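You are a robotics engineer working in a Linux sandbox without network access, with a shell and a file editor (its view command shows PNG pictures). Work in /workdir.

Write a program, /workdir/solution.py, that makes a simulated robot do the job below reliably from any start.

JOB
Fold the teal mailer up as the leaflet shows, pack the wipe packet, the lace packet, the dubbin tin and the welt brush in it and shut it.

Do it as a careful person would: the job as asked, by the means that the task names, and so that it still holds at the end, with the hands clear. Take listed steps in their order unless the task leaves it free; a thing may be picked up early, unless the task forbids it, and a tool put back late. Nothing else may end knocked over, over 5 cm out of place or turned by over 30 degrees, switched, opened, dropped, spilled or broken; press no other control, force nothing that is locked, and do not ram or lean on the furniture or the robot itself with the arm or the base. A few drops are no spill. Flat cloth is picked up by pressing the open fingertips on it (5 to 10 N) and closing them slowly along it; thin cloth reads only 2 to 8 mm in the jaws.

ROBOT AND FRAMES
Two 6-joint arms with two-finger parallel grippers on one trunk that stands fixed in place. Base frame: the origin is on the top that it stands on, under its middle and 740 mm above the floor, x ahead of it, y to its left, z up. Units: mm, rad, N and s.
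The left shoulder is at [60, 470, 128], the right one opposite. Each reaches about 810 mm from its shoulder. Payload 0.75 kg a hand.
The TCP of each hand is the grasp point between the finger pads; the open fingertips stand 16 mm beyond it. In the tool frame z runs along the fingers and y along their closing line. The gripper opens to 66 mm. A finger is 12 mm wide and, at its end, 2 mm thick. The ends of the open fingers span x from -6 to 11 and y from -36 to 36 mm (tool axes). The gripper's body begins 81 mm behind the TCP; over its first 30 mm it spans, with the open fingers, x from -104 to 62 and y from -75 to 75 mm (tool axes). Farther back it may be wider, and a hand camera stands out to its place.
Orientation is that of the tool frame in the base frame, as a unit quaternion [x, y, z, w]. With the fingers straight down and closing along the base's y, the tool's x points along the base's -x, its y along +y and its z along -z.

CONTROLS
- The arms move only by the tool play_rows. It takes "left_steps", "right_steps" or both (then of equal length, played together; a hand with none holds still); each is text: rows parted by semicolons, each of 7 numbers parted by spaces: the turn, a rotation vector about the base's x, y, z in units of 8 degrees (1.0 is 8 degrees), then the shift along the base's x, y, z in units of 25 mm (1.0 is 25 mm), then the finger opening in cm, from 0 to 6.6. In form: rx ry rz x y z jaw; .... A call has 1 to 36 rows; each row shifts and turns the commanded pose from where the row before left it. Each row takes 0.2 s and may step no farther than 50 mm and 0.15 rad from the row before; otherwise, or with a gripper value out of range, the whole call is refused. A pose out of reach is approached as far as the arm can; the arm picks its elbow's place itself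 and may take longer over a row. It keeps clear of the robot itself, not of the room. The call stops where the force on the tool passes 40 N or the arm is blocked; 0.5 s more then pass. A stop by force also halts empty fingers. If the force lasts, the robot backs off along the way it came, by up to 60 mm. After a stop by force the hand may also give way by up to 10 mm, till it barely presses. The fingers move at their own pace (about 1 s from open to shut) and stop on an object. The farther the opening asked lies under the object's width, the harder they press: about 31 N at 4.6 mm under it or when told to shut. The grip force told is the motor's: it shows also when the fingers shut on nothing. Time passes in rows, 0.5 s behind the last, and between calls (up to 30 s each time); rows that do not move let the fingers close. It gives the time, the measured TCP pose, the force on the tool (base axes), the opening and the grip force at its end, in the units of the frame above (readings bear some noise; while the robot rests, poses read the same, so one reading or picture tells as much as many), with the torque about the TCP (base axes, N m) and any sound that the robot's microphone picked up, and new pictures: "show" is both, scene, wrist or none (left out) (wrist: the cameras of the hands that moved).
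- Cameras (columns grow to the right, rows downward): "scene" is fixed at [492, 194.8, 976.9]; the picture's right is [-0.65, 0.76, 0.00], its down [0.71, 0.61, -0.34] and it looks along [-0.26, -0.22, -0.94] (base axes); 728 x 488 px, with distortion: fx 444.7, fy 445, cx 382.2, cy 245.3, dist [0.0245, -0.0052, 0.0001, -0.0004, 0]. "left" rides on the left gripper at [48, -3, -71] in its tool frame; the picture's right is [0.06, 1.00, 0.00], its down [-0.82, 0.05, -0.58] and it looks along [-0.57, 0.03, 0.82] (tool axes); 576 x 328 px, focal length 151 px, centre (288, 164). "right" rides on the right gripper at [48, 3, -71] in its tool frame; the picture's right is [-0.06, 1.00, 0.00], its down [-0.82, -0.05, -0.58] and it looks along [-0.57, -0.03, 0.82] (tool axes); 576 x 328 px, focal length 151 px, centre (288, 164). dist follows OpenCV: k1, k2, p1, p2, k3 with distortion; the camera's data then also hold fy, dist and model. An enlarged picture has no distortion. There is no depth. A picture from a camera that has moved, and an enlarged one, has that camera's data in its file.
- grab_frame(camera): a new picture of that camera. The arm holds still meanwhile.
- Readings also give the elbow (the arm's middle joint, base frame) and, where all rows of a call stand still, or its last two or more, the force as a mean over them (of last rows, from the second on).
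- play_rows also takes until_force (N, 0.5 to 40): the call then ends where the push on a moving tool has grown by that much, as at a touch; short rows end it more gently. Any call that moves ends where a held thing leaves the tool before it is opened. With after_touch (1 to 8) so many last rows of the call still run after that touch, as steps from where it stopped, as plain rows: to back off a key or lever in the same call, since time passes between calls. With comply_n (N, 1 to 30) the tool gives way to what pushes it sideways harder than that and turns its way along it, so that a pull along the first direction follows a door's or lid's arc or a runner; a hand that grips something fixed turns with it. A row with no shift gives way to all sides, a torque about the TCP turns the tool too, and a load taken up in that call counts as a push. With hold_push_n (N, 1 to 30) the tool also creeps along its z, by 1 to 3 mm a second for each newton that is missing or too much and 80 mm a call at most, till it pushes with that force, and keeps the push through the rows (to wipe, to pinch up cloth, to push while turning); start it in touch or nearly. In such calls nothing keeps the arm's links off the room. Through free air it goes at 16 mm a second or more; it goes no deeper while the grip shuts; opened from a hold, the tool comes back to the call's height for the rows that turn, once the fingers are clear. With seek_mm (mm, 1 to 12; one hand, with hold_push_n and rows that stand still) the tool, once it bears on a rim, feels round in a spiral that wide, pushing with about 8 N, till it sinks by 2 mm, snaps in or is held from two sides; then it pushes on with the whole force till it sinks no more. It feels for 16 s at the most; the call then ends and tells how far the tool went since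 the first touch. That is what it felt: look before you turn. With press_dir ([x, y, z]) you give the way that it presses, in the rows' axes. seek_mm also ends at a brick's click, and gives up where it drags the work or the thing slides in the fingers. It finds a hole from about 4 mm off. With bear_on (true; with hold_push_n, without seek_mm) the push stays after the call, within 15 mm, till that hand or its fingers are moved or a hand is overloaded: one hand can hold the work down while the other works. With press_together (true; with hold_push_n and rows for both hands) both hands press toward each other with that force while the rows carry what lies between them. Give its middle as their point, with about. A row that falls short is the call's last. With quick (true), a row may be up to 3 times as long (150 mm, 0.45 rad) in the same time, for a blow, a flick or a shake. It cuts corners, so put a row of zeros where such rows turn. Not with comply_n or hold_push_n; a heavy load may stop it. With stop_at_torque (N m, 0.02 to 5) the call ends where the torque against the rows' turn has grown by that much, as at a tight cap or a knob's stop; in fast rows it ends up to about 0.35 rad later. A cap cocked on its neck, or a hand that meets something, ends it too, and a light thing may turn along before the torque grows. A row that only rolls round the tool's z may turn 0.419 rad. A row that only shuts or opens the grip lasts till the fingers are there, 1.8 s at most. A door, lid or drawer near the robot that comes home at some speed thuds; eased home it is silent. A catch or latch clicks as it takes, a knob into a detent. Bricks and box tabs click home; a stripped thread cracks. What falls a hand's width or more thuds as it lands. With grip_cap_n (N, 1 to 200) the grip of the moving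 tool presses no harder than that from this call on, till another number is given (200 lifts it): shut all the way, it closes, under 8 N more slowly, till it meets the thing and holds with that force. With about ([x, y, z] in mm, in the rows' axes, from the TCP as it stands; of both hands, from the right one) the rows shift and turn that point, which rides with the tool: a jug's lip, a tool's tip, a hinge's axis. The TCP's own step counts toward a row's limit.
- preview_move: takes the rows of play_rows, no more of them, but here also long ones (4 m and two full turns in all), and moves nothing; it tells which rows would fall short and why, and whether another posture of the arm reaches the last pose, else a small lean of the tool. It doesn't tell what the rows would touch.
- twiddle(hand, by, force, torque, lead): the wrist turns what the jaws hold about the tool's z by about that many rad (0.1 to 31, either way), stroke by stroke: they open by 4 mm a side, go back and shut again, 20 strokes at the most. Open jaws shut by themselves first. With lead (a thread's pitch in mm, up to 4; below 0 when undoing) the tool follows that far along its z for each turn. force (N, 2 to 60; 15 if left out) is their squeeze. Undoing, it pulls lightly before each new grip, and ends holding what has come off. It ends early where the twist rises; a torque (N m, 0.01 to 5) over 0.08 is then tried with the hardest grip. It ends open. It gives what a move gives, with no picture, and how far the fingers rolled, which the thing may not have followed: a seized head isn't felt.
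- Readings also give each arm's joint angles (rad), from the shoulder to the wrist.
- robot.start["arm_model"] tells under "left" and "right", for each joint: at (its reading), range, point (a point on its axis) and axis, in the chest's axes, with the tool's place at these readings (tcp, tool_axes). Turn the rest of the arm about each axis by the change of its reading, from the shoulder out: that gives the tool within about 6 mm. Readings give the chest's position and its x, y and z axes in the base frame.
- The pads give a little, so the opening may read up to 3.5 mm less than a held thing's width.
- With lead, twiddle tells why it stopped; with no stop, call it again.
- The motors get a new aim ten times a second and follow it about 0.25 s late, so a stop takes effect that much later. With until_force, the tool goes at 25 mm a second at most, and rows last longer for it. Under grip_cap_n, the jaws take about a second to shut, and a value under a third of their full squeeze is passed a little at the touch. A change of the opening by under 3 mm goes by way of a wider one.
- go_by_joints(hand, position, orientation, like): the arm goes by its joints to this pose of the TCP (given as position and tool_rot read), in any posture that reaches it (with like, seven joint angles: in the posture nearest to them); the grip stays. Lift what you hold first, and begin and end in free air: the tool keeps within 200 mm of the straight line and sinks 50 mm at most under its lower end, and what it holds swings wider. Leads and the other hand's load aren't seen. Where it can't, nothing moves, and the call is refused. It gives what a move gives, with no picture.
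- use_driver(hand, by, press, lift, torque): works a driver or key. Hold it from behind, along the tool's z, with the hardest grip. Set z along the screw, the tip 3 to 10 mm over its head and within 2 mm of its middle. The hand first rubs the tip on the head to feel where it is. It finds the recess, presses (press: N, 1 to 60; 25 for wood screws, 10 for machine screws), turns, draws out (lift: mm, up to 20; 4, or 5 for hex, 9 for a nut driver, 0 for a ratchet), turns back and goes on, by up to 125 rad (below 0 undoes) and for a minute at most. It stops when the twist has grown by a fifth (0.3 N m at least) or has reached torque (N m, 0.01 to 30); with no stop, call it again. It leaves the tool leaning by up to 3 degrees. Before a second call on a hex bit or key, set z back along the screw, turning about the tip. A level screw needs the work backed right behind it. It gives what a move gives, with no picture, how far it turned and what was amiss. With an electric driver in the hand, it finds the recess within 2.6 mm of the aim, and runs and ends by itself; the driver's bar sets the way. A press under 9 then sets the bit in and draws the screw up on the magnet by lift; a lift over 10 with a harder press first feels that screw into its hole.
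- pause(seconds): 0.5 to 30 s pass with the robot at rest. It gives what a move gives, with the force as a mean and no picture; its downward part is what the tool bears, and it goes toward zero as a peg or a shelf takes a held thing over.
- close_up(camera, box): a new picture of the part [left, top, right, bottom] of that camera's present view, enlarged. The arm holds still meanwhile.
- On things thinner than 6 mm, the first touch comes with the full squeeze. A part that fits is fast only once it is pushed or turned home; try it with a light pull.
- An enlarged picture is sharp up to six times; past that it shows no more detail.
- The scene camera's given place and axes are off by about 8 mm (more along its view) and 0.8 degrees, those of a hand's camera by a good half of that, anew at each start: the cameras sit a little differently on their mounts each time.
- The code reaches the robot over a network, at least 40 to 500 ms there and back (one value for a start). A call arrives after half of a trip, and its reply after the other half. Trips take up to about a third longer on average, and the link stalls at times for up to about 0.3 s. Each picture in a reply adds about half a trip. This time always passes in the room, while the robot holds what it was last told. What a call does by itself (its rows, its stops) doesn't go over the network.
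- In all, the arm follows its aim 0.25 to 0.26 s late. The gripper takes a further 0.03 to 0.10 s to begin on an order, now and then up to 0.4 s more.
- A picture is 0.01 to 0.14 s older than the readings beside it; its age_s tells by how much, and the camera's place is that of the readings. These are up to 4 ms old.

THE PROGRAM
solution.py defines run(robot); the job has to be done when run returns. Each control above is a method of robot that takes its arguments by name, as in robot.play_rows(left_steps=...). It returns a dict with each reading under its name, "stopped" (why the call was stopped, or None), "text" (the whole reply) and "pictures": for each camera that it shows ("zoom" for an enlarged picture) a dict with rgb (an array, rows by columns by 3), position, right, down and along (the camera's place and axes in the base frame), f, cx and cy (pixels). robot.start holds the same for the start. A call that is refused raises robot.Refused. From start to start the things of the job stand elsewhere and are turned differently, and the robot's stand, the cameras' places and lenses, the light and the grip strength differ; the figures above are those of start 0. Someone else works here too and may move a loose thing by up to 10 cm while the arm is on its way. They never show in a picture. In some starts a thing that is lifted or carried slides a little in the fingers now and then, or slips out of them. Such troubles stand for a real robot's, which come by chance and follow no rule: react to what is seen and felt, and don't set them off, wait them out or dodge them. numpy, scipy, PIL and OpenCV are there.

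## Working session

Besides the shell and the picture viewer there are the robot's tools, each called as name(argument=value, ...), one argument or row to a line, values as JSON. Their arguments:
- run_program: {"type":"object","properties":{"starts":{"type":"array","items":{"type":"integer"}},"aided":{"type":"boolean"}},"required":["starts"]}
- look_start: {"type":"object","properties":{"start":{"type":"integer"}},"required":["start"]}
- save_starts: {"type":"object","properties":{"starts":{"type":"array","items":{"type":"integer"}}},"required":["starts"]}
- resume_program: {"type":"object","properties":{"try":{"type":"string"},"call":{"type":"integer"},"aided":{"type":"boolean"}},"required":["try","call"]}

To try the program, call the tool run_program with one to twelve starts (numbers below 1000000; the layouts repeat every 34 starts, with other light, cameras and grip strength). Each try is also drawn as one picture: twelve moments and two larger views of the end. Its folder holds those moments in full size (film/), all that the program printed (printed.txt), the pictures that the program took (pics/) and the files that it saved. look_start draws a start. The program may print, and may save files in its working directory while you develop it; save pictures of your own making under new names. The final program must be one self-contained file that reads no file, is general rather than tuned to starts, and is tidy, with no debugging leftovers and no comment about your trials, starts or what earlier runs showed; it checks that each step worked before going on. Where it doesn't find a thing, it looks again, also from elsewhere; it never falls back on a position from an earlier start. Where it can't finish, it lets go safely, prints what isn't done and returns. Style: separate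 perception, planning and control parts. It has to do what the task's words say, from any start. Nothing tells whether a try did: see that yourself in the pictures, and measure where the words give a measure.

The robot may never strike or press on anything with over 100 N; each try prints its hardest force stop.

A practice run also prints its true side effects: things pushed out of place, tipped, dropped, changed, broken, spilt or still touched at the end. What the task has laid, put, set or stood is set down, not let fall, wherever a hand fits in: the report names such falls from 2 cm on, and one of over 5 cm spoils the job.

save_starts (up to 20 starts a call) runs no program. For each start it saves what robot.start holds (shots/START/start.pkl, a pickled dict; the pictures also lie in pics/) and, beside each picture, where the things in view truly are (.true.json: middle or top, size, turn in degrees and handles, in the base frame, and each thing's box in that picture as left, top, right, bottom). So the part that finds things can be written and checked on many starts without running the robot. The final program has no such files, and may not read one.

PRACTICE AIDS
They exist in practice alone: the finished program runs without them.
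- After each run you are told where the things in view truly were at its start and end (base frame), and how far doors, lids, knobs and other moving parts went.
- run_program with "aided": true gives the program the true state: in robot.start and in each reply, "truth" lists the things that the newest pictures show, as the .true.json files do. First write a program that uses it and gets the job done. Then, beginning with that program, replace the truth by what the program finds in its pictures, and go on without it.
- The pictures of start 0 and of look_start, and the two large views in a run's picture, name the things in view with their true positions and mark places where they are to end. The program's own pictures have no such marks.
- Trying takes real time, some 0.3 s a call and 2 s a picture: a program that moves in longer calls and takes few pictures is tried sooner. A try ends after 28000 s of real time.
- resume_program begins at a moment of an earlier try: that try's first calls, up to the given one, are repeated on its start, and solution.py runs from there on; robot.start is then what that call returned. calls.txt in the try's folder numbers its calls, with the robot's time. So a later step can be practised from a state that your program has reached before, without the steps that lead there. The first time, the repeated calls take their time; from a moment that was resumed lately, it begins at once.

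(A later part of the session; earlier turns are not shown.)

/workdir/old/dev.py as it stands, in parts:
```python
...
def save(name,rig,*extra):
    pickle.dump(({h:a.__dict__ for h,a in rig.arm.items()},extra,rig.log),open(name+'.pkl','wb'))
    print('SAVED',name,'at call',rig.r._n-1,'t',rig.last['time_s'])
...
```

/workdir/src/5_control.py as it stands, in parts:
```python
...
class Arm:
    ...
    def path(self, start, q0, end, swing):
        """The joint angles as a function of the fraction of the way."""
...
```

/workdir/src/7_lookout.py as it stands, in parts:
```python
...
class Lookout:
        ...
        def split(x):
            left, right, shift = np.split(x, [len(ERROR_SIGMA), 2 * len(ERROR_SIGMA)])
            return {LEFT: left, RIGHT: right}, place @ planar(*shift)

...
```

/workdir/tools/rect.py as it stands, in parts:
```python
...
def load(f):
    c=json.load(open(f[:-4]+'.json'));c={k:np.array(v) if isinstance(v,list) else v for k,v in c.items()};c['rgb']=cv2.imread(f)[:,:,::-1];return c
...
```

```bash
cd /workdir; cp solution.py old/solution_088.py; ls runs/088_start6130 runs/088_start6130/film; ls runs/088_start6130/pics | tail -40 | tr '\n' ' '; cat runs/088_start6130/printed.txt
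```

```text
runs/088_start6130:
calls.txt
film
film.png
pics
printed.txt
solution.py

runs/088_start6130/film:
00_0s.png
01_40s.png
02_70s.png
03_105s.png
04_152s.png
05_227s.png
06_322s.png
07_449s.png
08_620s.png
09_692s.png
10_773s.png
11_905s.png
575_zoom.json 575_zoom.png 576_zoom.json 576_zoom.png 581_zoom.json 581_zoom.png 582_zoom.json 582_zoom.png 583_zoom.json 583_zoom.png 596_zoom.json 596_zoom.png 597_zoom.json 597_zoom.png 598_zoom.json 598_zoom.png 599_zoom.json 599_zoom.png 600_zoom.json 600_zoom.png 601_zoom.json 601_zoom.png 615_zoom.json 615_zoom.png 616_zoom.json 616_zoom.png 617_zoom.json 617_zoom.png 618_zoom.json 618_zoom.png 619_zoom.json 619_zoom.png 620_zoom.json 620_zoom.png 656_zoom.json 656_zoom.png 657_zoom.json 657_zoom.png 658_zoom.json 658_zoom.png pack the dubbin tin: stopped in row 2 (right hand): the held thing left the tool; the commanded pose is now the measured one
The mailer is folded, packed and shut.
```

View /workdir/runs/088_start6130/film.png

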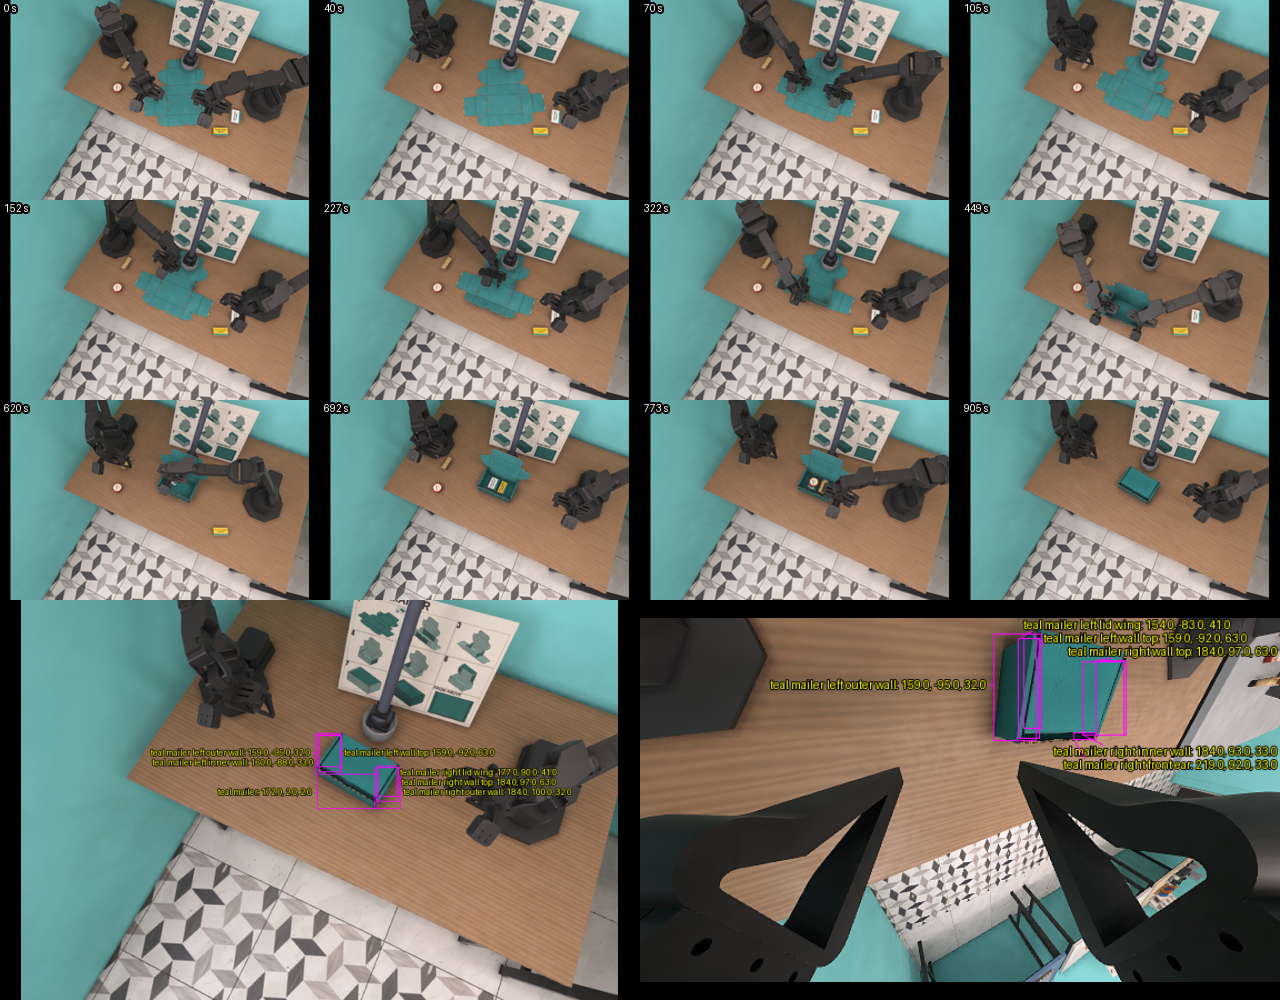

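```bash
cd /workdir && cat > tools/endpics.py <<'EOF'
import sys, glob, json, os
import numpy as np
from PIL import Image, ImageDraw
run = sys.argv[1]
dirs = sorted(glob.glob(f'/workdir/runs/{run}_start*'))
W, H = 330, 221
sheet = Image.new('RGB', (W*6, H*((len(dirs)+1)//2)))
for i, d in enumerate(dirs):
    files = sorted(glob.glob(d+'/pics/*_zoom.png'), key=lambda f:int(os.path.basename(f).split('_')[0]))
    scene = [f for f in files if json.load(open(f[:-4]+'.json'))['position'][2] > 700]
    picks = [scene[-6], scene[-1], files[-1]]
    for k, f in enumerate(picks):
        im = Image.open(f).convert('RGB')
        w, h = im.size
        if k < 2: im = im.crop((int(w*.14), int(h*.16), int(w*.86), int(h*.88)))
        im = im.resize((W, H))
        ImageDraw.Draw(im).text((3, 3), d.split('start')[-1], fill=(255,255,0))
        sheet.paste(im, (((i%2)*3+k)*W, (i//2)*H))
sheet.save(f'/workdir/end_{run}.png')
EOF
python3 tools/endpics.py 088
```

```text
(no output)
```

View /workdir/end_088.png

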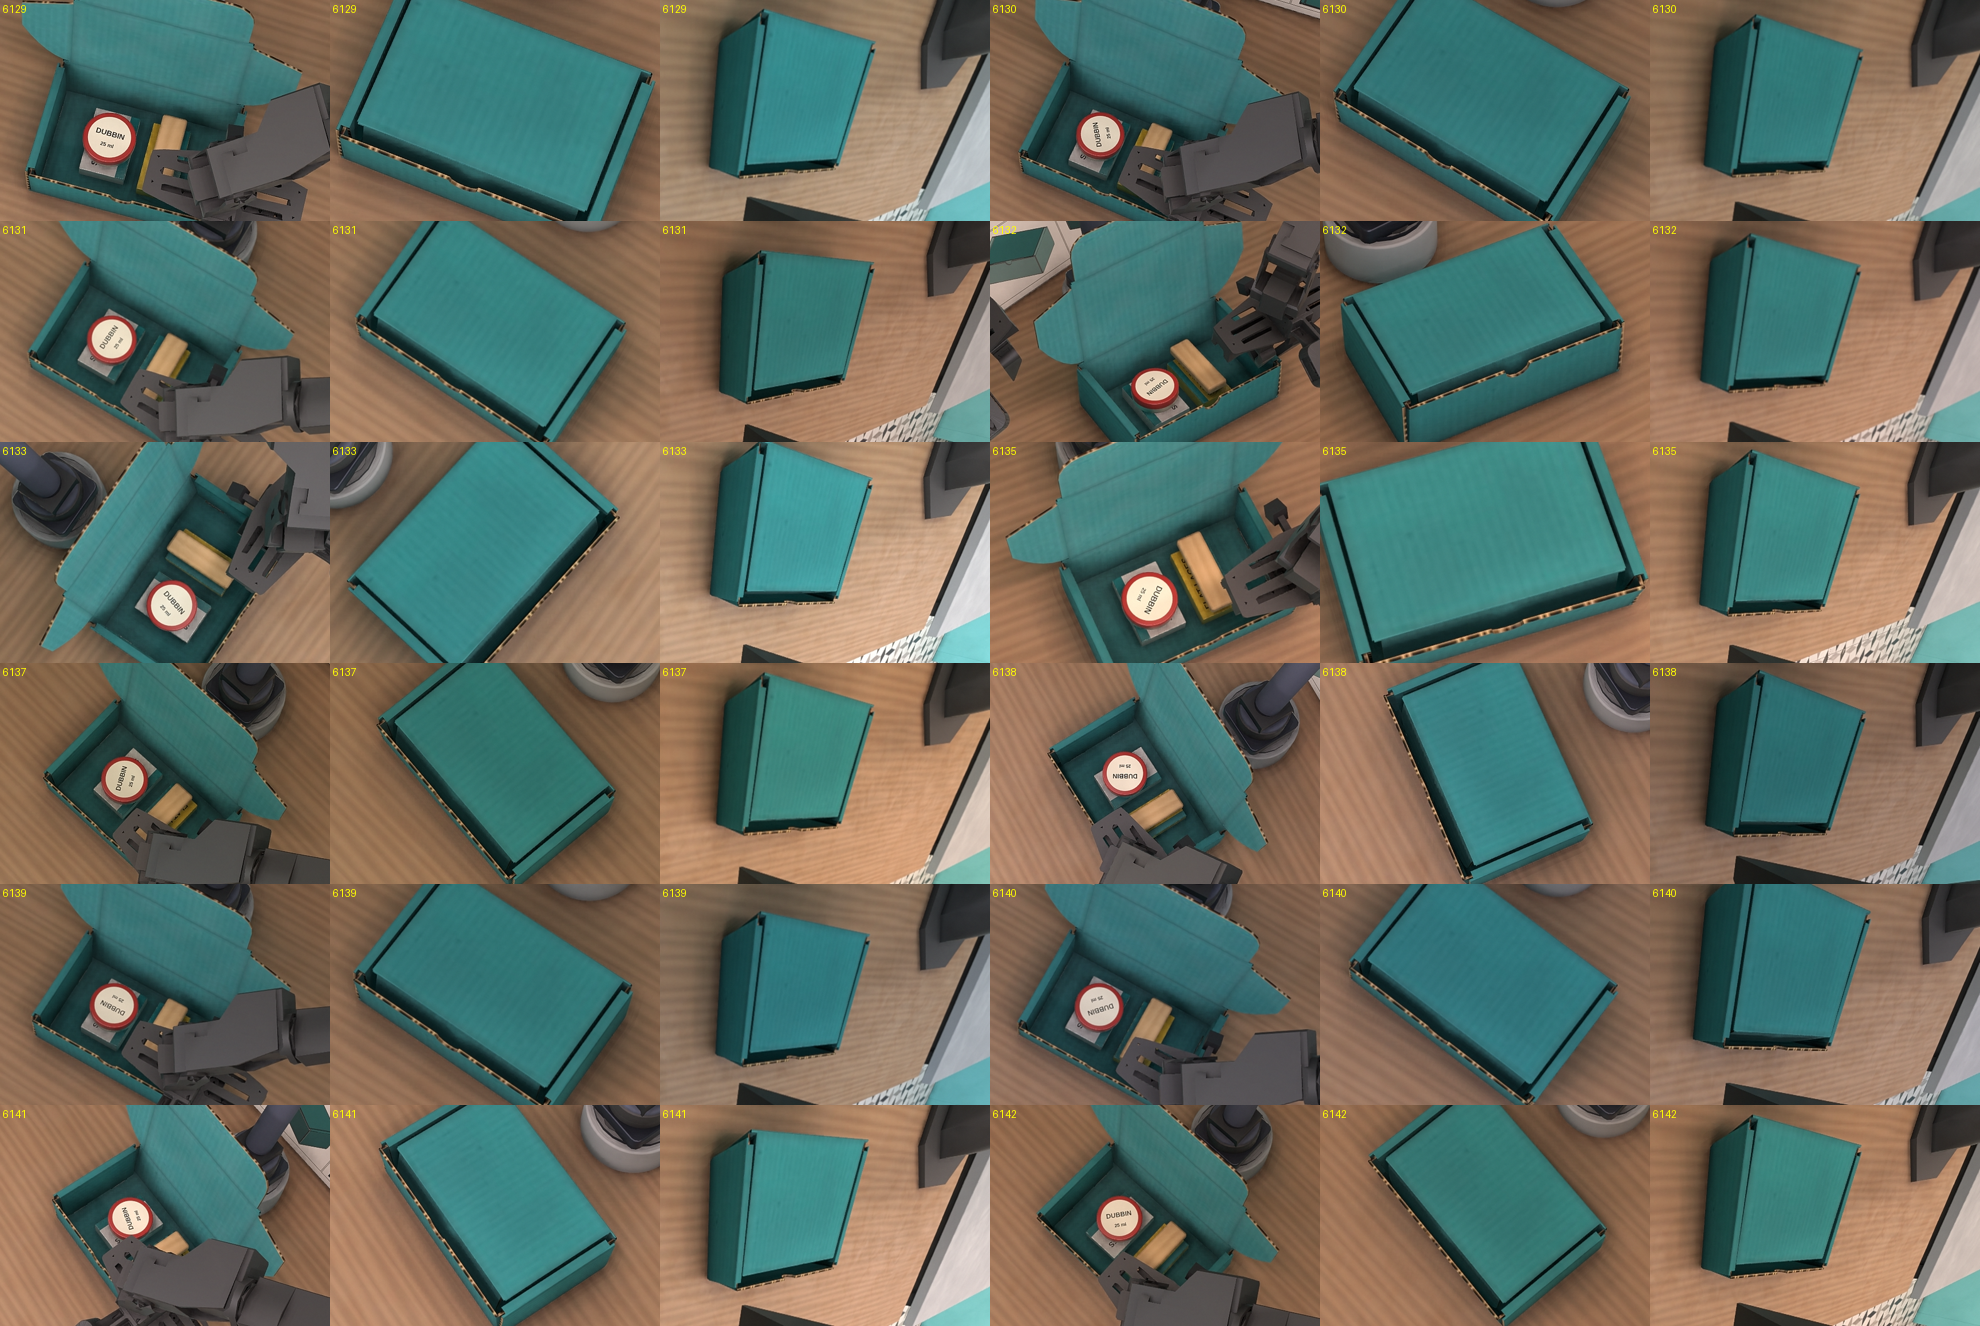

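```bash
cd /workdir; cmp solution.py old/solution_088.py && echo unchanged
```

```text
unchanged
```

run_program(
  starts=[6143,6144,6145,6146,6147,6148,6149,6150,6151,6152,6153],
  aided=false,
)

```text
start 6143: the program ran to its end; ended at 827 s after 613 calls; force stops 0; side effects: none; picture: runs/089_start6143/film.png
truly, at the start (base frame, mm): teal mailer middle [228.0, 7.0, 2.0], turned 88.0 degrees; wipe packet middle [173.0, 325.0, 9.0], turned 32.0 degrees; teal mailer inside top [224.0, 7.0, 3.0], turned 88.0 degrees; lace packet middle [69.0, 249.0, 9.0], turned -11.0 degrees; dubbin tin middle [171.0, -372.0, 9.0], turned -29.0 degrees; welt brush middle [247.0, -301.0, 10.0], turned 85.0 degrees; teal mailer right front ear middle [320.0, 125.0, 2.0], turned to -0.0 degrees (shut 90.0, open 0.0); teal mailer right outer wall middle [232.0, 135.0, 2.0], turned to -0.0 degrees (shut 90.0, open 0.0); teal mailer right wall top middle [233.0, 169.0, 2.0], turned to 0.0 degrees (shut 90.0, open 0.0); teal mailer front wall middle [317.0, 4.0, 2.0], turned to 0.0 degrees (shut 90.0, open 0.0); teal mailer right inner wall middle [234.0, 203.0, 2.0], turned to 0.0 degrees (shut 90.0, open 0.0); teal mailer left front ear middle [313.0, -117.0, 2.0], turned to -0.0 degrees (shut 90.0, open 0.0); teal mailer left inner wall middle [222.0, -190.0, 2.0], turned to 0.0 degrees (shut 90.0, open 0.0); teal mailer left wall top middle [223.0, -156.0, 2.0], turned to 0.0 degrees (shut 90.0, open 0.0); teal mailer right back ear middle [143.0, 130.0, 2.0], turned to 0.0 degrees (shut 90.0, open 0.0); teal mailer left outer wall middle [224.0, -122.0, 2.0], turned to -0.0 degrees (shut 90.0, open 0.0)
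truly, at the end (base frame, mm): teal mailer middle [172.0, 4.0, 2.0], turned 83.0 degrees; wipe packet middle [163.0, -27.0, 12.0], turned -7.0 degrees; teal mailer inside top [168.0, 4.0, 3.0], turned 83.0 degrees; teal mailer right wall top middle [184.0, 99.0, 63.0], turned to 88.3 degrees (shut 90.0, open 0.0); teal mailer left wall top middle [161.0, -91.0, 63.0], turned to 88.0 degrees (shut 90.0, open 0.0); teal mailer right outer wall middle [184.0, 102.0, 32.0], turned to 89.5 degrees (shut 90.0, open 0.0); teal mailer left front ear middle [197.0, -95.0, 33.0], turned to 89.5 degrees (shut 90.0, open 0.0); teal mailer right front ear middle [219.0, 94.0, 33.0], turned to 89.5 degrees (shut 90.0, open 0.0); teal mailer right back ear middle [148.0, 103.0, 33.0], turned to 89.5 degrees (shut 90.0, open 0.0); teal mailer right inner wall middle [183.0, 95.0, 33.0], turned to 91.0 degrees (shut 90.0, open 0.0); teal mailer left outer wall middle [161.0, -94.0, 32.0], turned to 89.5 degrees (shut 90.0, open 0.0); teal mailer left lid wing middle [156.0, -82.0, 40.0], turned to 88.9 degrees (shut 90.0, open 0.0); teal mailer left inner wall middle [162.0, -87.0, 33.0], turned to 91.4 degrees (shut 90.0, open 0.0); teal mailer left back ear middle [126.0, -86.0, 33.0], turned to 89.5 degrees (shut 90.0, open 0.0); teal mailer lid middle [165.0, 5.0, 63.0], turned to 95.4 degrees (shut 90.0, open 0.0); teal mailer tuck flap middle [225.0, -2.0, 36.0], turned to 82.7 degrees (shut 90.0, open 0.0)
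truly, parts that move: teal mailer right front ear turns from 90 (shut) to 0 (open) degrees: -0 at the start, -76.2 to 132.2 on the way, 89.5 at the end; teal mailer right outer wall turns from 90 (shut) to 0 (open) degrees: -0 at the start, -0 to 90.4 on the way, 89.5 at the end; teal mailer right wall top turns from 90 (shut) to 0 (open) degrees: 0 at the start, 0 to 93.2 on the way, 88.3 at the end; teal mailer front wall turns from 90 (shut) to 0 (open) degrees: 0 at the start, 0 to 160.9 on the way, 84.2 at the end; teal mailer right inner wall turns from 90 (shut) to 0 (open) degrees: 0 at the start, 0 to 108.9 on the way, 91 at the end; teal mailer left front ear turns from 90 (shut) to 0 (open) degrees: -0 at the start, -76.2 to 140.2 on the way, 89.5 at the end; teal mailer left inner wall turns from 90 (shut) to 0 (open) degrees: 0 at the start, 0 to 110.8 on the way, 91.4 at the end; teal mailer left wall top turns from 90 (shut) to 0 (open) degrees: 0 at the start, 0 to 88.3 on the way, 88 at the end
The mailer is folded, packed and shut.

start 6144: the program ran to its end; ended at 856 s after 629 calls; force stops 0; side effects: none; picture: runs/089_start6144/film.png
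truly, at the start (base frame, mm): teal mailer middle [212.0, -32.0, 2.0], turned 88.0 degrees; wipe packet middle [305.0, 320.0, 9.0], turned -63.0 degrees; teal mailer inside top [208.0, -32.0, 3.0], turned 88.0 degrees; lace packet middle [97.0, 212.0, 9.0], turned -145.0 degrees; dubbin tin middle [69.0, -231.0, 9.0], turned -113.0 degrees; welt brush middle [211.0, -414.0, 10.0], turned 82.0 degrees; teal mailer right front ear middle [305.0, 85.0, 2.0], turned to -0.0 degrees (shut 90.0, open 0.0); teal mailer front wall middle [301.0, -36.0, 2.0], turned to 0.0 degrees (shut 90.0, open 0.0); teal mailer right outer wall middle [217.0, 97.0, 2.0], turned to -0.0 degrees (shut 90.0, open 0.0); teal mailer right wall top middle [219.0, 131.0, 2.0], turned to 0.0 degrees (shut 90.0, open 0.0); teal mailer right inner wall middle [220.0, 164.0, 2.0], turned to 0.0 degrees (shut 90.0, open 0.0); teal mailer left front ear middle [295.0, -157.0, 2.0], turned to -0.0 degrees (shut 90.0, open 0.0); teal mailer left wall top middle [205.0, -195.0, 2.0], turned to 0.0 degrees (shut 90.0, open 0.0); teal mailer right back ear middle [129.0, 92.0, 2.0], turned to 0.0 degrees (shut 90.0, open 0.0); teal mailer left outer wall middle [207.0, -161.0, 2.0], turned to -0.0 degrees (shut 90.0, open 0.0); teal mailer left inner wall middle [204.0, -228.0, 2.0], turned to 0.0 degrees (shut 90.0, open 0.0)
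truly, at the end (base frame, mm): teal mailer middle [172.0, 1.0, 2.0], turned 87.0 degrees; wipe packet middle [164.0, -29.0, 12.0], turned -3.0 degrees; teal mailer right wall top middle [177.0, 96.0, 63.0], turned to 89.0 degrees (shut 90.0, open 0.0); teal mailer left wall top middle [167.0, -94.0, 63.0], turned to 88.6 degrees (shut 90.0, open 0.0); teal mailer right outer wall middle [177.0, 99.0, 32.0], turned to 89.5 degrees (shut 90.0, open 0.0); teal mailer left front ear middle [202.0, -96.0, 33.0], turned to 89.5 degrees (shut 90.0, open 0.0); teal mailer right lid wing middle [170.0, 88.0, 41.0], turned to 88.9 degrees (shut 90.0, open 0.0); teal mailer left outer wall middle [167.0, -98.0, 32.0], turned to 89.5 degrees (shut 90.0, open 0.0); teal mailer right front ear middle [212.0, 94.0, 33.0], turned to 89.5 degrees (shut 90.0, open 0.0); teal mailer right inner wall middle [177.0, 92.0, 33.0], turned to 90.4 degrees (shut 90.0, open 0.0); teal mailer left lid wing middle [161.0, -86.0, 41.0], turned to 88.9 degrees (shut 90.0, open 0.0); teal mailer right back ear middle [141.0, 98.0, 33.0], turned to 89.5 degrees (shut 90.0, open 0.0); teal mailer left inner wall middle [167.0, -90.0, 33.0], turned to 90.7 degrees (shut 90.0, open 0.0); teal mailer left back ear middle [131.0, -92.0, 33.0], turned to 89.5 degrees (shut 90.0, open 0.0); teal mailer lid middle [164.0, 1.0, 63.0], turned to 94.6 degrees (shut 90.0, open 0.0); teal mailer tuck flap middle [225.0, -2.0, 38.0], turned to 83.4 degrees (shut 90.0, open 0.0)
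truly, parts that move: teal mailer right front ear turns from 90 (shut) to 0 (open) degrees: -0 at the start, -77 to 140.9 on the way, 89.5 at the end; teal mailer front wall turns from 90 (shut) to 0 (open) degrees: 0 at the start, 0 to 161 on the way, 84.8 at the end; teal mailer right outer wall turns from 90 (shut) to 0 (open) degrees: -0 at the start, -0 to 90 on the way, 89.5 at the end; teal mailer right wall top turns from 90 (shut) to 0 (open) degrees: 0 at the start, 0 to 97.9 on the way, 89 at the end; teal mailer right inner wall turns from 90 (shut) to 0 (open) degrees: 0 at the start, 0 to 107.7 on the way, 90.4 at the end; teal mailer left front ear turns from 90 (shut) to 0 (open) degrees: -0 at the start, -77 to 140.3 on the way, 89.5 at the end; teal mailer left wall top turns from 90 (shut) to 0 (open) degrees: 0 at the start, 0 to 89.3 on the way, 88.6 at the end; teal mailer right back ear turns from 90 (shut) to 0 (open) degrees: 0 at the start, 0 to 89.8 on the way, 89.5 at the end
The mailer is folded, packed and shut.

start 6145: the program ran to its end; ended at 1103 s after 659 calls; force stops 0; side effects: none; picture: runs/089_start6145/film.png
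truly, at the start (base frame, mm): teal mailer middle [159.0, 8.0, 2.0], turned 85.0 degrees; wipe packet middle [18.0, 321.0, 9.0], turned 59.0 degrees; teal mailer inside top [155.0, 8.0, 3.0], turned 85.0 degrees; lace packet middle [296.0, 229.0, 9.0], turned 95.0 degrees; dubbin tin middle [111.0, -315.0, 9.0], turned 145.0 degrees; welt brush middle [277.0, -338.0, 10.0], turned 0.0 degrees; teal mailer right front ear middle [256.0, 121.0, 2.0], turned to -0.0 degrees (shut 90.0, open 0.0); teal mailer left front ear middle [237.0, -120.0, 2.0], turned to -0.0 degrees (shut 90.0, open 0.0); teal mailer right wall top middle [172.0, 170.0, 2.0], turned to 0.0 degrees (shut 90.0, open 0.0); teal mailer right outer wall middle [169.0, 136.0, 2.0], turned to -0.0 degrees (shut 90.0, open 0.0); teal mailer front wall middle [247.0, 0.0, 2.0], turned to 0.0 degrees (shut 90.0, open 0.0); teal mailer right inner wall middle [174.0, 203.0, 2.0], turned to 0.0 degrees (shut 90.0, open 0.0); teal mailer left inner wall middle [143.0, -188.0, 2.0], turned to 0.0 degrees (shut 90.0, open 0.0); teal mailer left wall top middle [145.0, -155.0, 2.0], turned to 0.0 degrees (shut 90.0, open 0.0); teal mailer left outer wall middle [148.0, -121.0, 2.0], turned to -0.0 degrees (shut 90.0, open 0.0); teal mailer right back ear middle [80.0, 135.0, 2.0], turned to 0.0 degrees (shut 90.0, open 0.0)
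truly, at the end (base frame, mm): teal mailer middle [179.0, 0.0, 2.0], turned 83.0 degrees; teal mailer inside top [175.0, 1.0, 3.0], turned 83.0 degrees; lace packet middle [179.0, 32.0, 12.0], turned 172.0 degrees; welt brush middle [178.0, 31.0, 30.0], turned -8.0 degrees; teal mailer right wall top middle [191.0, 95.0, 63.0], turned to 88.3 degrees (shut 90.0, open 0.0); teal mailer left wall top middle [167.0, -94.0, 63.0], turned to 87.9 degrees (shut 90.0, open 0.0); teal mailer left front ear middle [201.0, -98.0, 33.0], turned to 89.5 degrees (shut 90.0, open 0.0); teal mailer right outer wall middle [192.0, 98.0, 32.0], turned to 89.5 degrees (shut 90.0, open 0.0); teal mailer left outer wall middle [166.0, -97.0, 32.0], turned to 89.5 degrees (shut 90.0, open 0.0); teal mailer right back ear middle [156.0, 99.0, 33.0], turned to 89.5 degrees (shut 90.0, open 0.0); teal mailer right inner wall middle [191.0, 91.0, 33.0], turned to 91.0 degrees (shut 90.0, open 0.0); teal mailer left lid wing middle [161.0, -85.0, 40.0], turned to 88.9 degrees (shut 90.0, open 0.0); teal mailer right front ear middle [226.0, 90.0, 33.0], turned to 89.5 degrees (shut 90.0, open 0.0); teal mailer left inner wall middle [167.0, -90.0, 33.0], turned to 91.5 degrees (shut 90.0, open 0.0); teal mailer left back ear middle [131.0, -89.0, 33.0], turned to 89.5 degrees (shut 90.0, open 0.0); teal mailer lid middle [171.0, 1.0, 62.0], turned to 95.5 degrees (shut 90.0, open 0.0)
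truly, parts that move: teal mailer right front ear turns from 90 (shut) to 0 (open) degrees: -0 at the start, -76.9 to 141.7 on the way, 89.5 at the end; teal mailer left front ear turns from 90 (shut) to 0 (open) degrees: -0 at the start, -76.9 to 141.6 on the way, 89.5 at the end; teal mailer right wall top turns from 90 (shut) to 0 (open) degrees: 0 at the start, 0 to 98.1 on the way, 88.3 at the end; teal mailer right outer wall turns from 90 (shut) to 0 (open) degrees: -0 at the start, -0 to 90.4 on the way, 89.5 at the end; teal mailer front wall turns from 90 (shut) to 0 (open) degrees: 0 at the start, 0 to 161 on the way, 85.6 at the end; teal mailer right inner wall turns from 90 (shut) to 0 (open) degrees: 0 at the start, 0 to 110.9 on the way, 91 at the end; teal mailer left inner wall turns from 90 (shut) to 0 (open) degrees: 0 at the start, 0 to 111.1 on the way, 91.5 at the end; teal mailer left wall top turns from 90 (shut) to 0 (open) degrees: 0 at the start, 0 to 88.3 on the way, 87.9 at the end
The mailer is folded, packed and shut.

start 6146: the program ran to its end; ended at 923 s after 661 calls; force stops 0; side effects: none; picture: runs/089_start6146/film.png
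truly, at the start (base frame, mm): teal mailer middle [244.0, -28.0, 2.0], turned 88.0 degrees; wipe packet middle [195.0, 263.0, 9.0], turned -106.0 degrees; teal mailer inside top [240.0, -28.0, 3.0], turned 88.0 degrees; lace packet middle [53.0, 199.0, 9.0], turned 2.0 degrees; dubbin tin middle [236.0, -406.0, 9.0], turned -63.0 degrees; welt brush middle [-9.0, -321.0, 10.0], turned 140.0 degrees; teal mailer right front ear middle [337.0, 89.0, 2.0], turned to -0.0 degrees (shut 90.0, open 0.0); teal mailer front wall middle [333.0, -32.0, 2.0], turned to 0.0 degrees (shut 90.0, open 0.0); teal mailer right outer wall middle [250.0, 100.0, 2.0], turned to -0.0 degrees (shut 90.0, open 0.0); teal mailer right wall top middle [251.0, 134.0, 2.0], turned to 0.0 degrees (shut 90.0, open 0.0); teal mailer right inner wall middle [252.0, 168.0, 2.0], turned to 0.0 degrees (shut 90.0, open 0.0); teal mailer right back ear middle [161.0, 96.0, 2.0], turned to 0.0 degrees (shut 90.0, open 0.0); teal mailer left front ear middle [327.0, -153.0, 2.0], turned to -0.0 degrees (shut 90.0, open 0.0); teal mailer back wall middle [154.0, -25.0, 2.0], turned to -0.0 degrees (shut 90.0, open 0.0); teal mailer left outer wall middle [239.0, -157.0, 2.0], turned to -0.0 degrees (shut 90.0, open 0.0); teal mailer left inner wall middle [236.0, -224.0, 2.0], turned to 0.0 degrees (shut 90.0, open 0.0)
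truly, at the end (base frame, mm): teal mailer middle [178.0, 0.0, 2.0], turned 85.0 degrees; wipe packet middle [172.0, -28.0, 12.0], turned -5.0 degrees; teal mailer right wall top middle [186.0, 94.0, 63.0], turned to 88.2 degrees (shut 90.0, open 0.0); teal mailer left wall top middle [169.0, -95.0, 63.0], turned to 87.9 degrees (shut 90.0, open 0.0); teal mailer left front ear middle [204.0, -98.0, 33.0], turned to 89.5 degrees (shut 90.0, open 0.0); teal mailer right outer wall middle [186.0, 98.0, 32.0], turned to 89.5 degrees (shut 90.0, open 0.0); teal mailer left outer wall middle [169.0, -99.0, 32.0], turned to 89.5 degrees (shut 90.0, open 0.0); teal mailer right front ear middle [221.0, 91.0, 33.0], turned to 89.5 degrees (shut 90.0, open 0.0); teal mailer right inner wall middle [186.0, 91.0, 33.0], turned to 91.1 degrees (shut 90.0, open 0.0); teal mailer right back ear middle [150.0, 98.0, 33.0], turned to 89.5 degrees (shut 90.0, open 0.0); teal mailer left inner wall middle [169.0, -92.0, 33.0], turned to 91.5 degrees (shut 90.0, open 0.0); teal mailer left lid wing middle [163.0, -87.0, 39.0], turned to 88.9 degrees (shut 90.0, open 0.0); teal mailer left back ear middle [133.0, -92.0, 33.0], turned to 89.5 degrees (shut 90.0, open 0.0); teal mailer lid middle [170.0, 0.0, 61.0], turned to 96.7 degrees (shut 90.0, open 0.0); teal mailer tuck flap middle [230.0, -5.0, 34.0], turned to 81.8 degrees (shut 90.0, open 0.0); teal mailer front wall middle [239.0, -6.0, 32.0], turned to 84.9 degrees (shut 90.0, open 0.0)
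truly, parts that move: teal mailer right front ear turns from 90 (shut) to 0 (open) degrees: -0 at the start, -77 to 141.6 on the way, 89.5 at the end; teal mailer front wall turns from 90 (shut) to 0 (open) degrees: 0 at the start, 0 to 161 on the way, 84.9 at the end; teal mailer right outer wall turns from 90 (shut) to 0 (open) degrees: -0 at the start, -0.1 to 90 on the way, 89.5 at the end; teal mailer right wall top turns from 90 (shut) to 0 (open) degrees: 0 at the start, 0 to 96.2 on the way, 88.2 at the end; teal mailer right inner wall turns from 90 (shut) to 0 (open) degrees: 0 at the start, 0 to 110.5 on the way, 91.1 at the end; teal mailer right back ear turns from 90 (shut) to 0 (open) degrees: 0 at the start, 0 to 89.6 on the way, 89.5 at the end; teal mailer left front ear turns from 90 (shut) to 0 (open) degrees: -0 at the start, -77 to 129.1 on the way, 89.5 at the end; teal mailer back wall turns from 90 (shut) to 0 (open) degrees: -0 at the start, -0.3 to 89.4 on the way, 84.2 at the end
The mailer is folded, packed and shut.

start 6147: the program ran to its end; ended at 1103 s after 676 calls; force stops 0; side effects: none; picture: runs/089_start6147/film.png
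truly, at the start (base frame, mm): teal mailer middle [235.0, -16.0, 2.0], turned 92.0 degrees; wipe packet middle [16.0, 195.0, 9.0], turned 32.0 degrees; teal mailer inside top [231.0, -16.0, 3.0], turned 92.0 degrees; lace packet middle [303.0, 377.0, 9.0], turned 155.0 degrees; dubbin tin middle [138.0, -261.0, 9.0], turned -69.0 degrees; welt brush middle [332.0, -253.0, 10.0], turned -3.0 degrees; teal mailer left front ear middle [327.0, -134.0, 2.0], turned to -0.0 degrees (shut 90.0, open 0.0); teal mailer left outer wall middle [239.0, -145.0, 2.0], turned to -0.0 degrees (shut 90.0, open 0.0); teal mailer right front ear middle [319.0, 108.0, 2.0], turned to -0.0 degrees (shut 90.0, open 0.0); teal mailer left wall top middle [240.0, -179.0, 2.0], turned to 0.0 degrees (shut 90.0, open 0.0); teal mailer front wall middle [324.0, -13.0, 2.0], turned to 0.0 degrees (shut 90.0, open 0.0); teal mailer left inner wall middle [242.0, -212.0, 2.0], turned to 0.0 degrees (shut 90.0, open 0.0); teal mailer right inner wall middle [228.0, 180.0, 2.0], turned to 0.0 degrees (shut 90.0, open 0.0); teal mailer right wall top middle [229.0, 147.0, 2.0], turned to 0.0 degrees (shut 90.0, open 0.0); teal mailer right outer wall middle [231.0, 113.0, 2.0], turned to -0.0 degrees (shut 90.0, open 0.0); teal mailer left back ear middle [151.0, -140.0, 2.0], turned to 0.0 degrees (shut 90.0, open 0.0)
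truly, at the end (base frame, mm): teal mailer middle [176.0, -3.0, 2.0], turned 84.0 degrees; wipe packet middle [168.0, -34.0, 12.0], turned -6.0 degrees; teal mailer inside top [172.0, -3.0, 3.0], turned 84.0 degrees; lace packet middle [174.0, 27.0, 12.0], turned 174.0 degrees; teal mailer left wall top middle [167.0, -98.0, 63.0], turned to 88.0 degrees (shut 90.0, open 0.0); teal mailer right wall top middle [186.0, 91.0, 63.0], turned to 88.6 degrees (shut 90.0, open 0.0); teal mailer left front ear middle [202.0, -102.0, 33.0], turned to 89.5 degrees (shut 90.0, open 0.0); teal mailer left outer wall middle [167.0, -101.0, 32.0], turned to 89.5 degrees (shut 90.0, open 0.0); teal mailer left inner wall middle [167.0, -94.0, 33.0], turned to 91.3 degrees (shut 90.0, open 0.0); teal mailer left lid wing middle [160.0, -90.0, 38.0], turned to 89.0 degrees (shut 90.0, open 0.0); teal mailer right outer wall middle [186.0, 95.0, 32.0], turned to 89.5 degrees (shut 90.0, open 0.0); teal mailer right lid wing middle [178.0, 84.0, 38.0], turned to 89.0 degrees (shut 90.0, open 0.0); teal mailer right front ear middle [221.0, 88.0, 33.0], turned to 89.5 degrees (shut 90.0, open 0.0); teal mailer right inner wall middle [186.0, 88.0, 33.0], turned to 90.7 degrees (shut 90.0, open 0.0); teal mailer right back ear middle [150.0, 95.0, 33.0], turned to 89.5 degrees (shut 90.0, open 0.0); teal mailer left back ear middle [131.0, -94.0, 33.0], turned to 89.5 degrees (shut 90.0, open 0.0)
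truly, parts that move: teal mailer left front ear turns from 90 (shut) to 0 (open) degrees: -0 at the start, -76.7 to 129.7 on the way, 89.5 at the end; teal mailer left outer wall turns from 90 (shut) to 0 (open) degrees: -0 at the start, -0 to 90.1 on the way, 89.5 at the end; teal mailer right front ear turns from 90 (shut) to 0 (open) degrees: -0 at the start, -76.7 to 133 on the way, 89.5 at the end; teal mailer left wall top turns from 90 (shut) to 0 (open) degrees: 0 at the start, 0 to 88.6 on the way, 88 at the end; teal mailer front wall turns from 90 (shut) to 0 (open) degrees: 0 at the start, 0 to 160.9 on the way, 85.1 at the end; teal mailer left inner wall turns from 90 (shut) to 0 (open) degrees: 0 at the start, 0 to 109.6 on the way, 91.3 at the end; teal mailer right inner wall turns from 90 (shut) to 0 (open) degrees: 0 at the start, 0 to 110 on the way, 90.7 at the end; teal mailer right wall top turns from 90 (shut) to 0 (open) degrees: 0 at the start, 0 to 97.9 on the way, 88.6 at the end
pack the dubbin tin: stopped in row 13 (right hand): the held thing left the tool; the commanded pose is now the measured one
The mailer is folded, packed and shut.

start 6148: the program ran to its end; ended at 1091 s after 642 calls; force stops 0; side effects: none; picture: runs/089_start6148/film.png
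truly, at the start (base frame, mm): teal mailer middle [308.0, 58.0, 2.0], turned 76.0 degrees; wipe packet middle [78.0, 319.0, 9.0], turned 136.0 degrees; teal mailer inside top [304.0, 59.0, 3.0], turned 76.0 degrees; lace packet middle [198.0, 358.0, 9.0], turned 178.0 degrees; dubbin tin middle [146.0, -250.0, 9.0], turned 22.0 degrees; welt brush middle [398.0, -198.0, 10.0], turned 121.0 degrees; teal mailer left front ear middle [363.0, -82.0, 2.0], turned to -0.0 degrees (shut 90.0, open 0.0); teal mailer left outer wall middle [276.0, -67.0, 2.0], turned to -0.0 degrees (shut 90.0, open 0.0); teal mailer front wall middle [395.0, 35.0, 2.0], turned to 0.0 degrees (shut 90.0, open 0.0); teal mailer left wall top middle [268.0, -100.0, 2.0], turned to 0.0 degrees (shut 90.0, open 0.0); teal mailer right inner wall middle [357.0, 248.0, 2.0], turned to 0.0 degrees (shut 90.0, open 0.0); teal mailer right wall top middle [349.0, 215.0, 2.0], turned to 0.0 degrees (shut 90.0, open 0.0); teal mailer left inner wall middle [259.0, -132.0, 2.0], turned to 0.0 degrees (shut 90.0, open 0.0); teal mailer right outer wall middle [341.0, 183.0, 2.0], turned to -0.0 degrees (shut 90.0, open 0.0); teal mailer right back ear middle [253.0, 197.0, 2.0], turned to 0.0 degrees (shut 90.0, open 0.0); teal mailer left back ear middle [193.0, -38.0, 2.0], turned to 0.0 degrees (shut 90.0, open 0.0)
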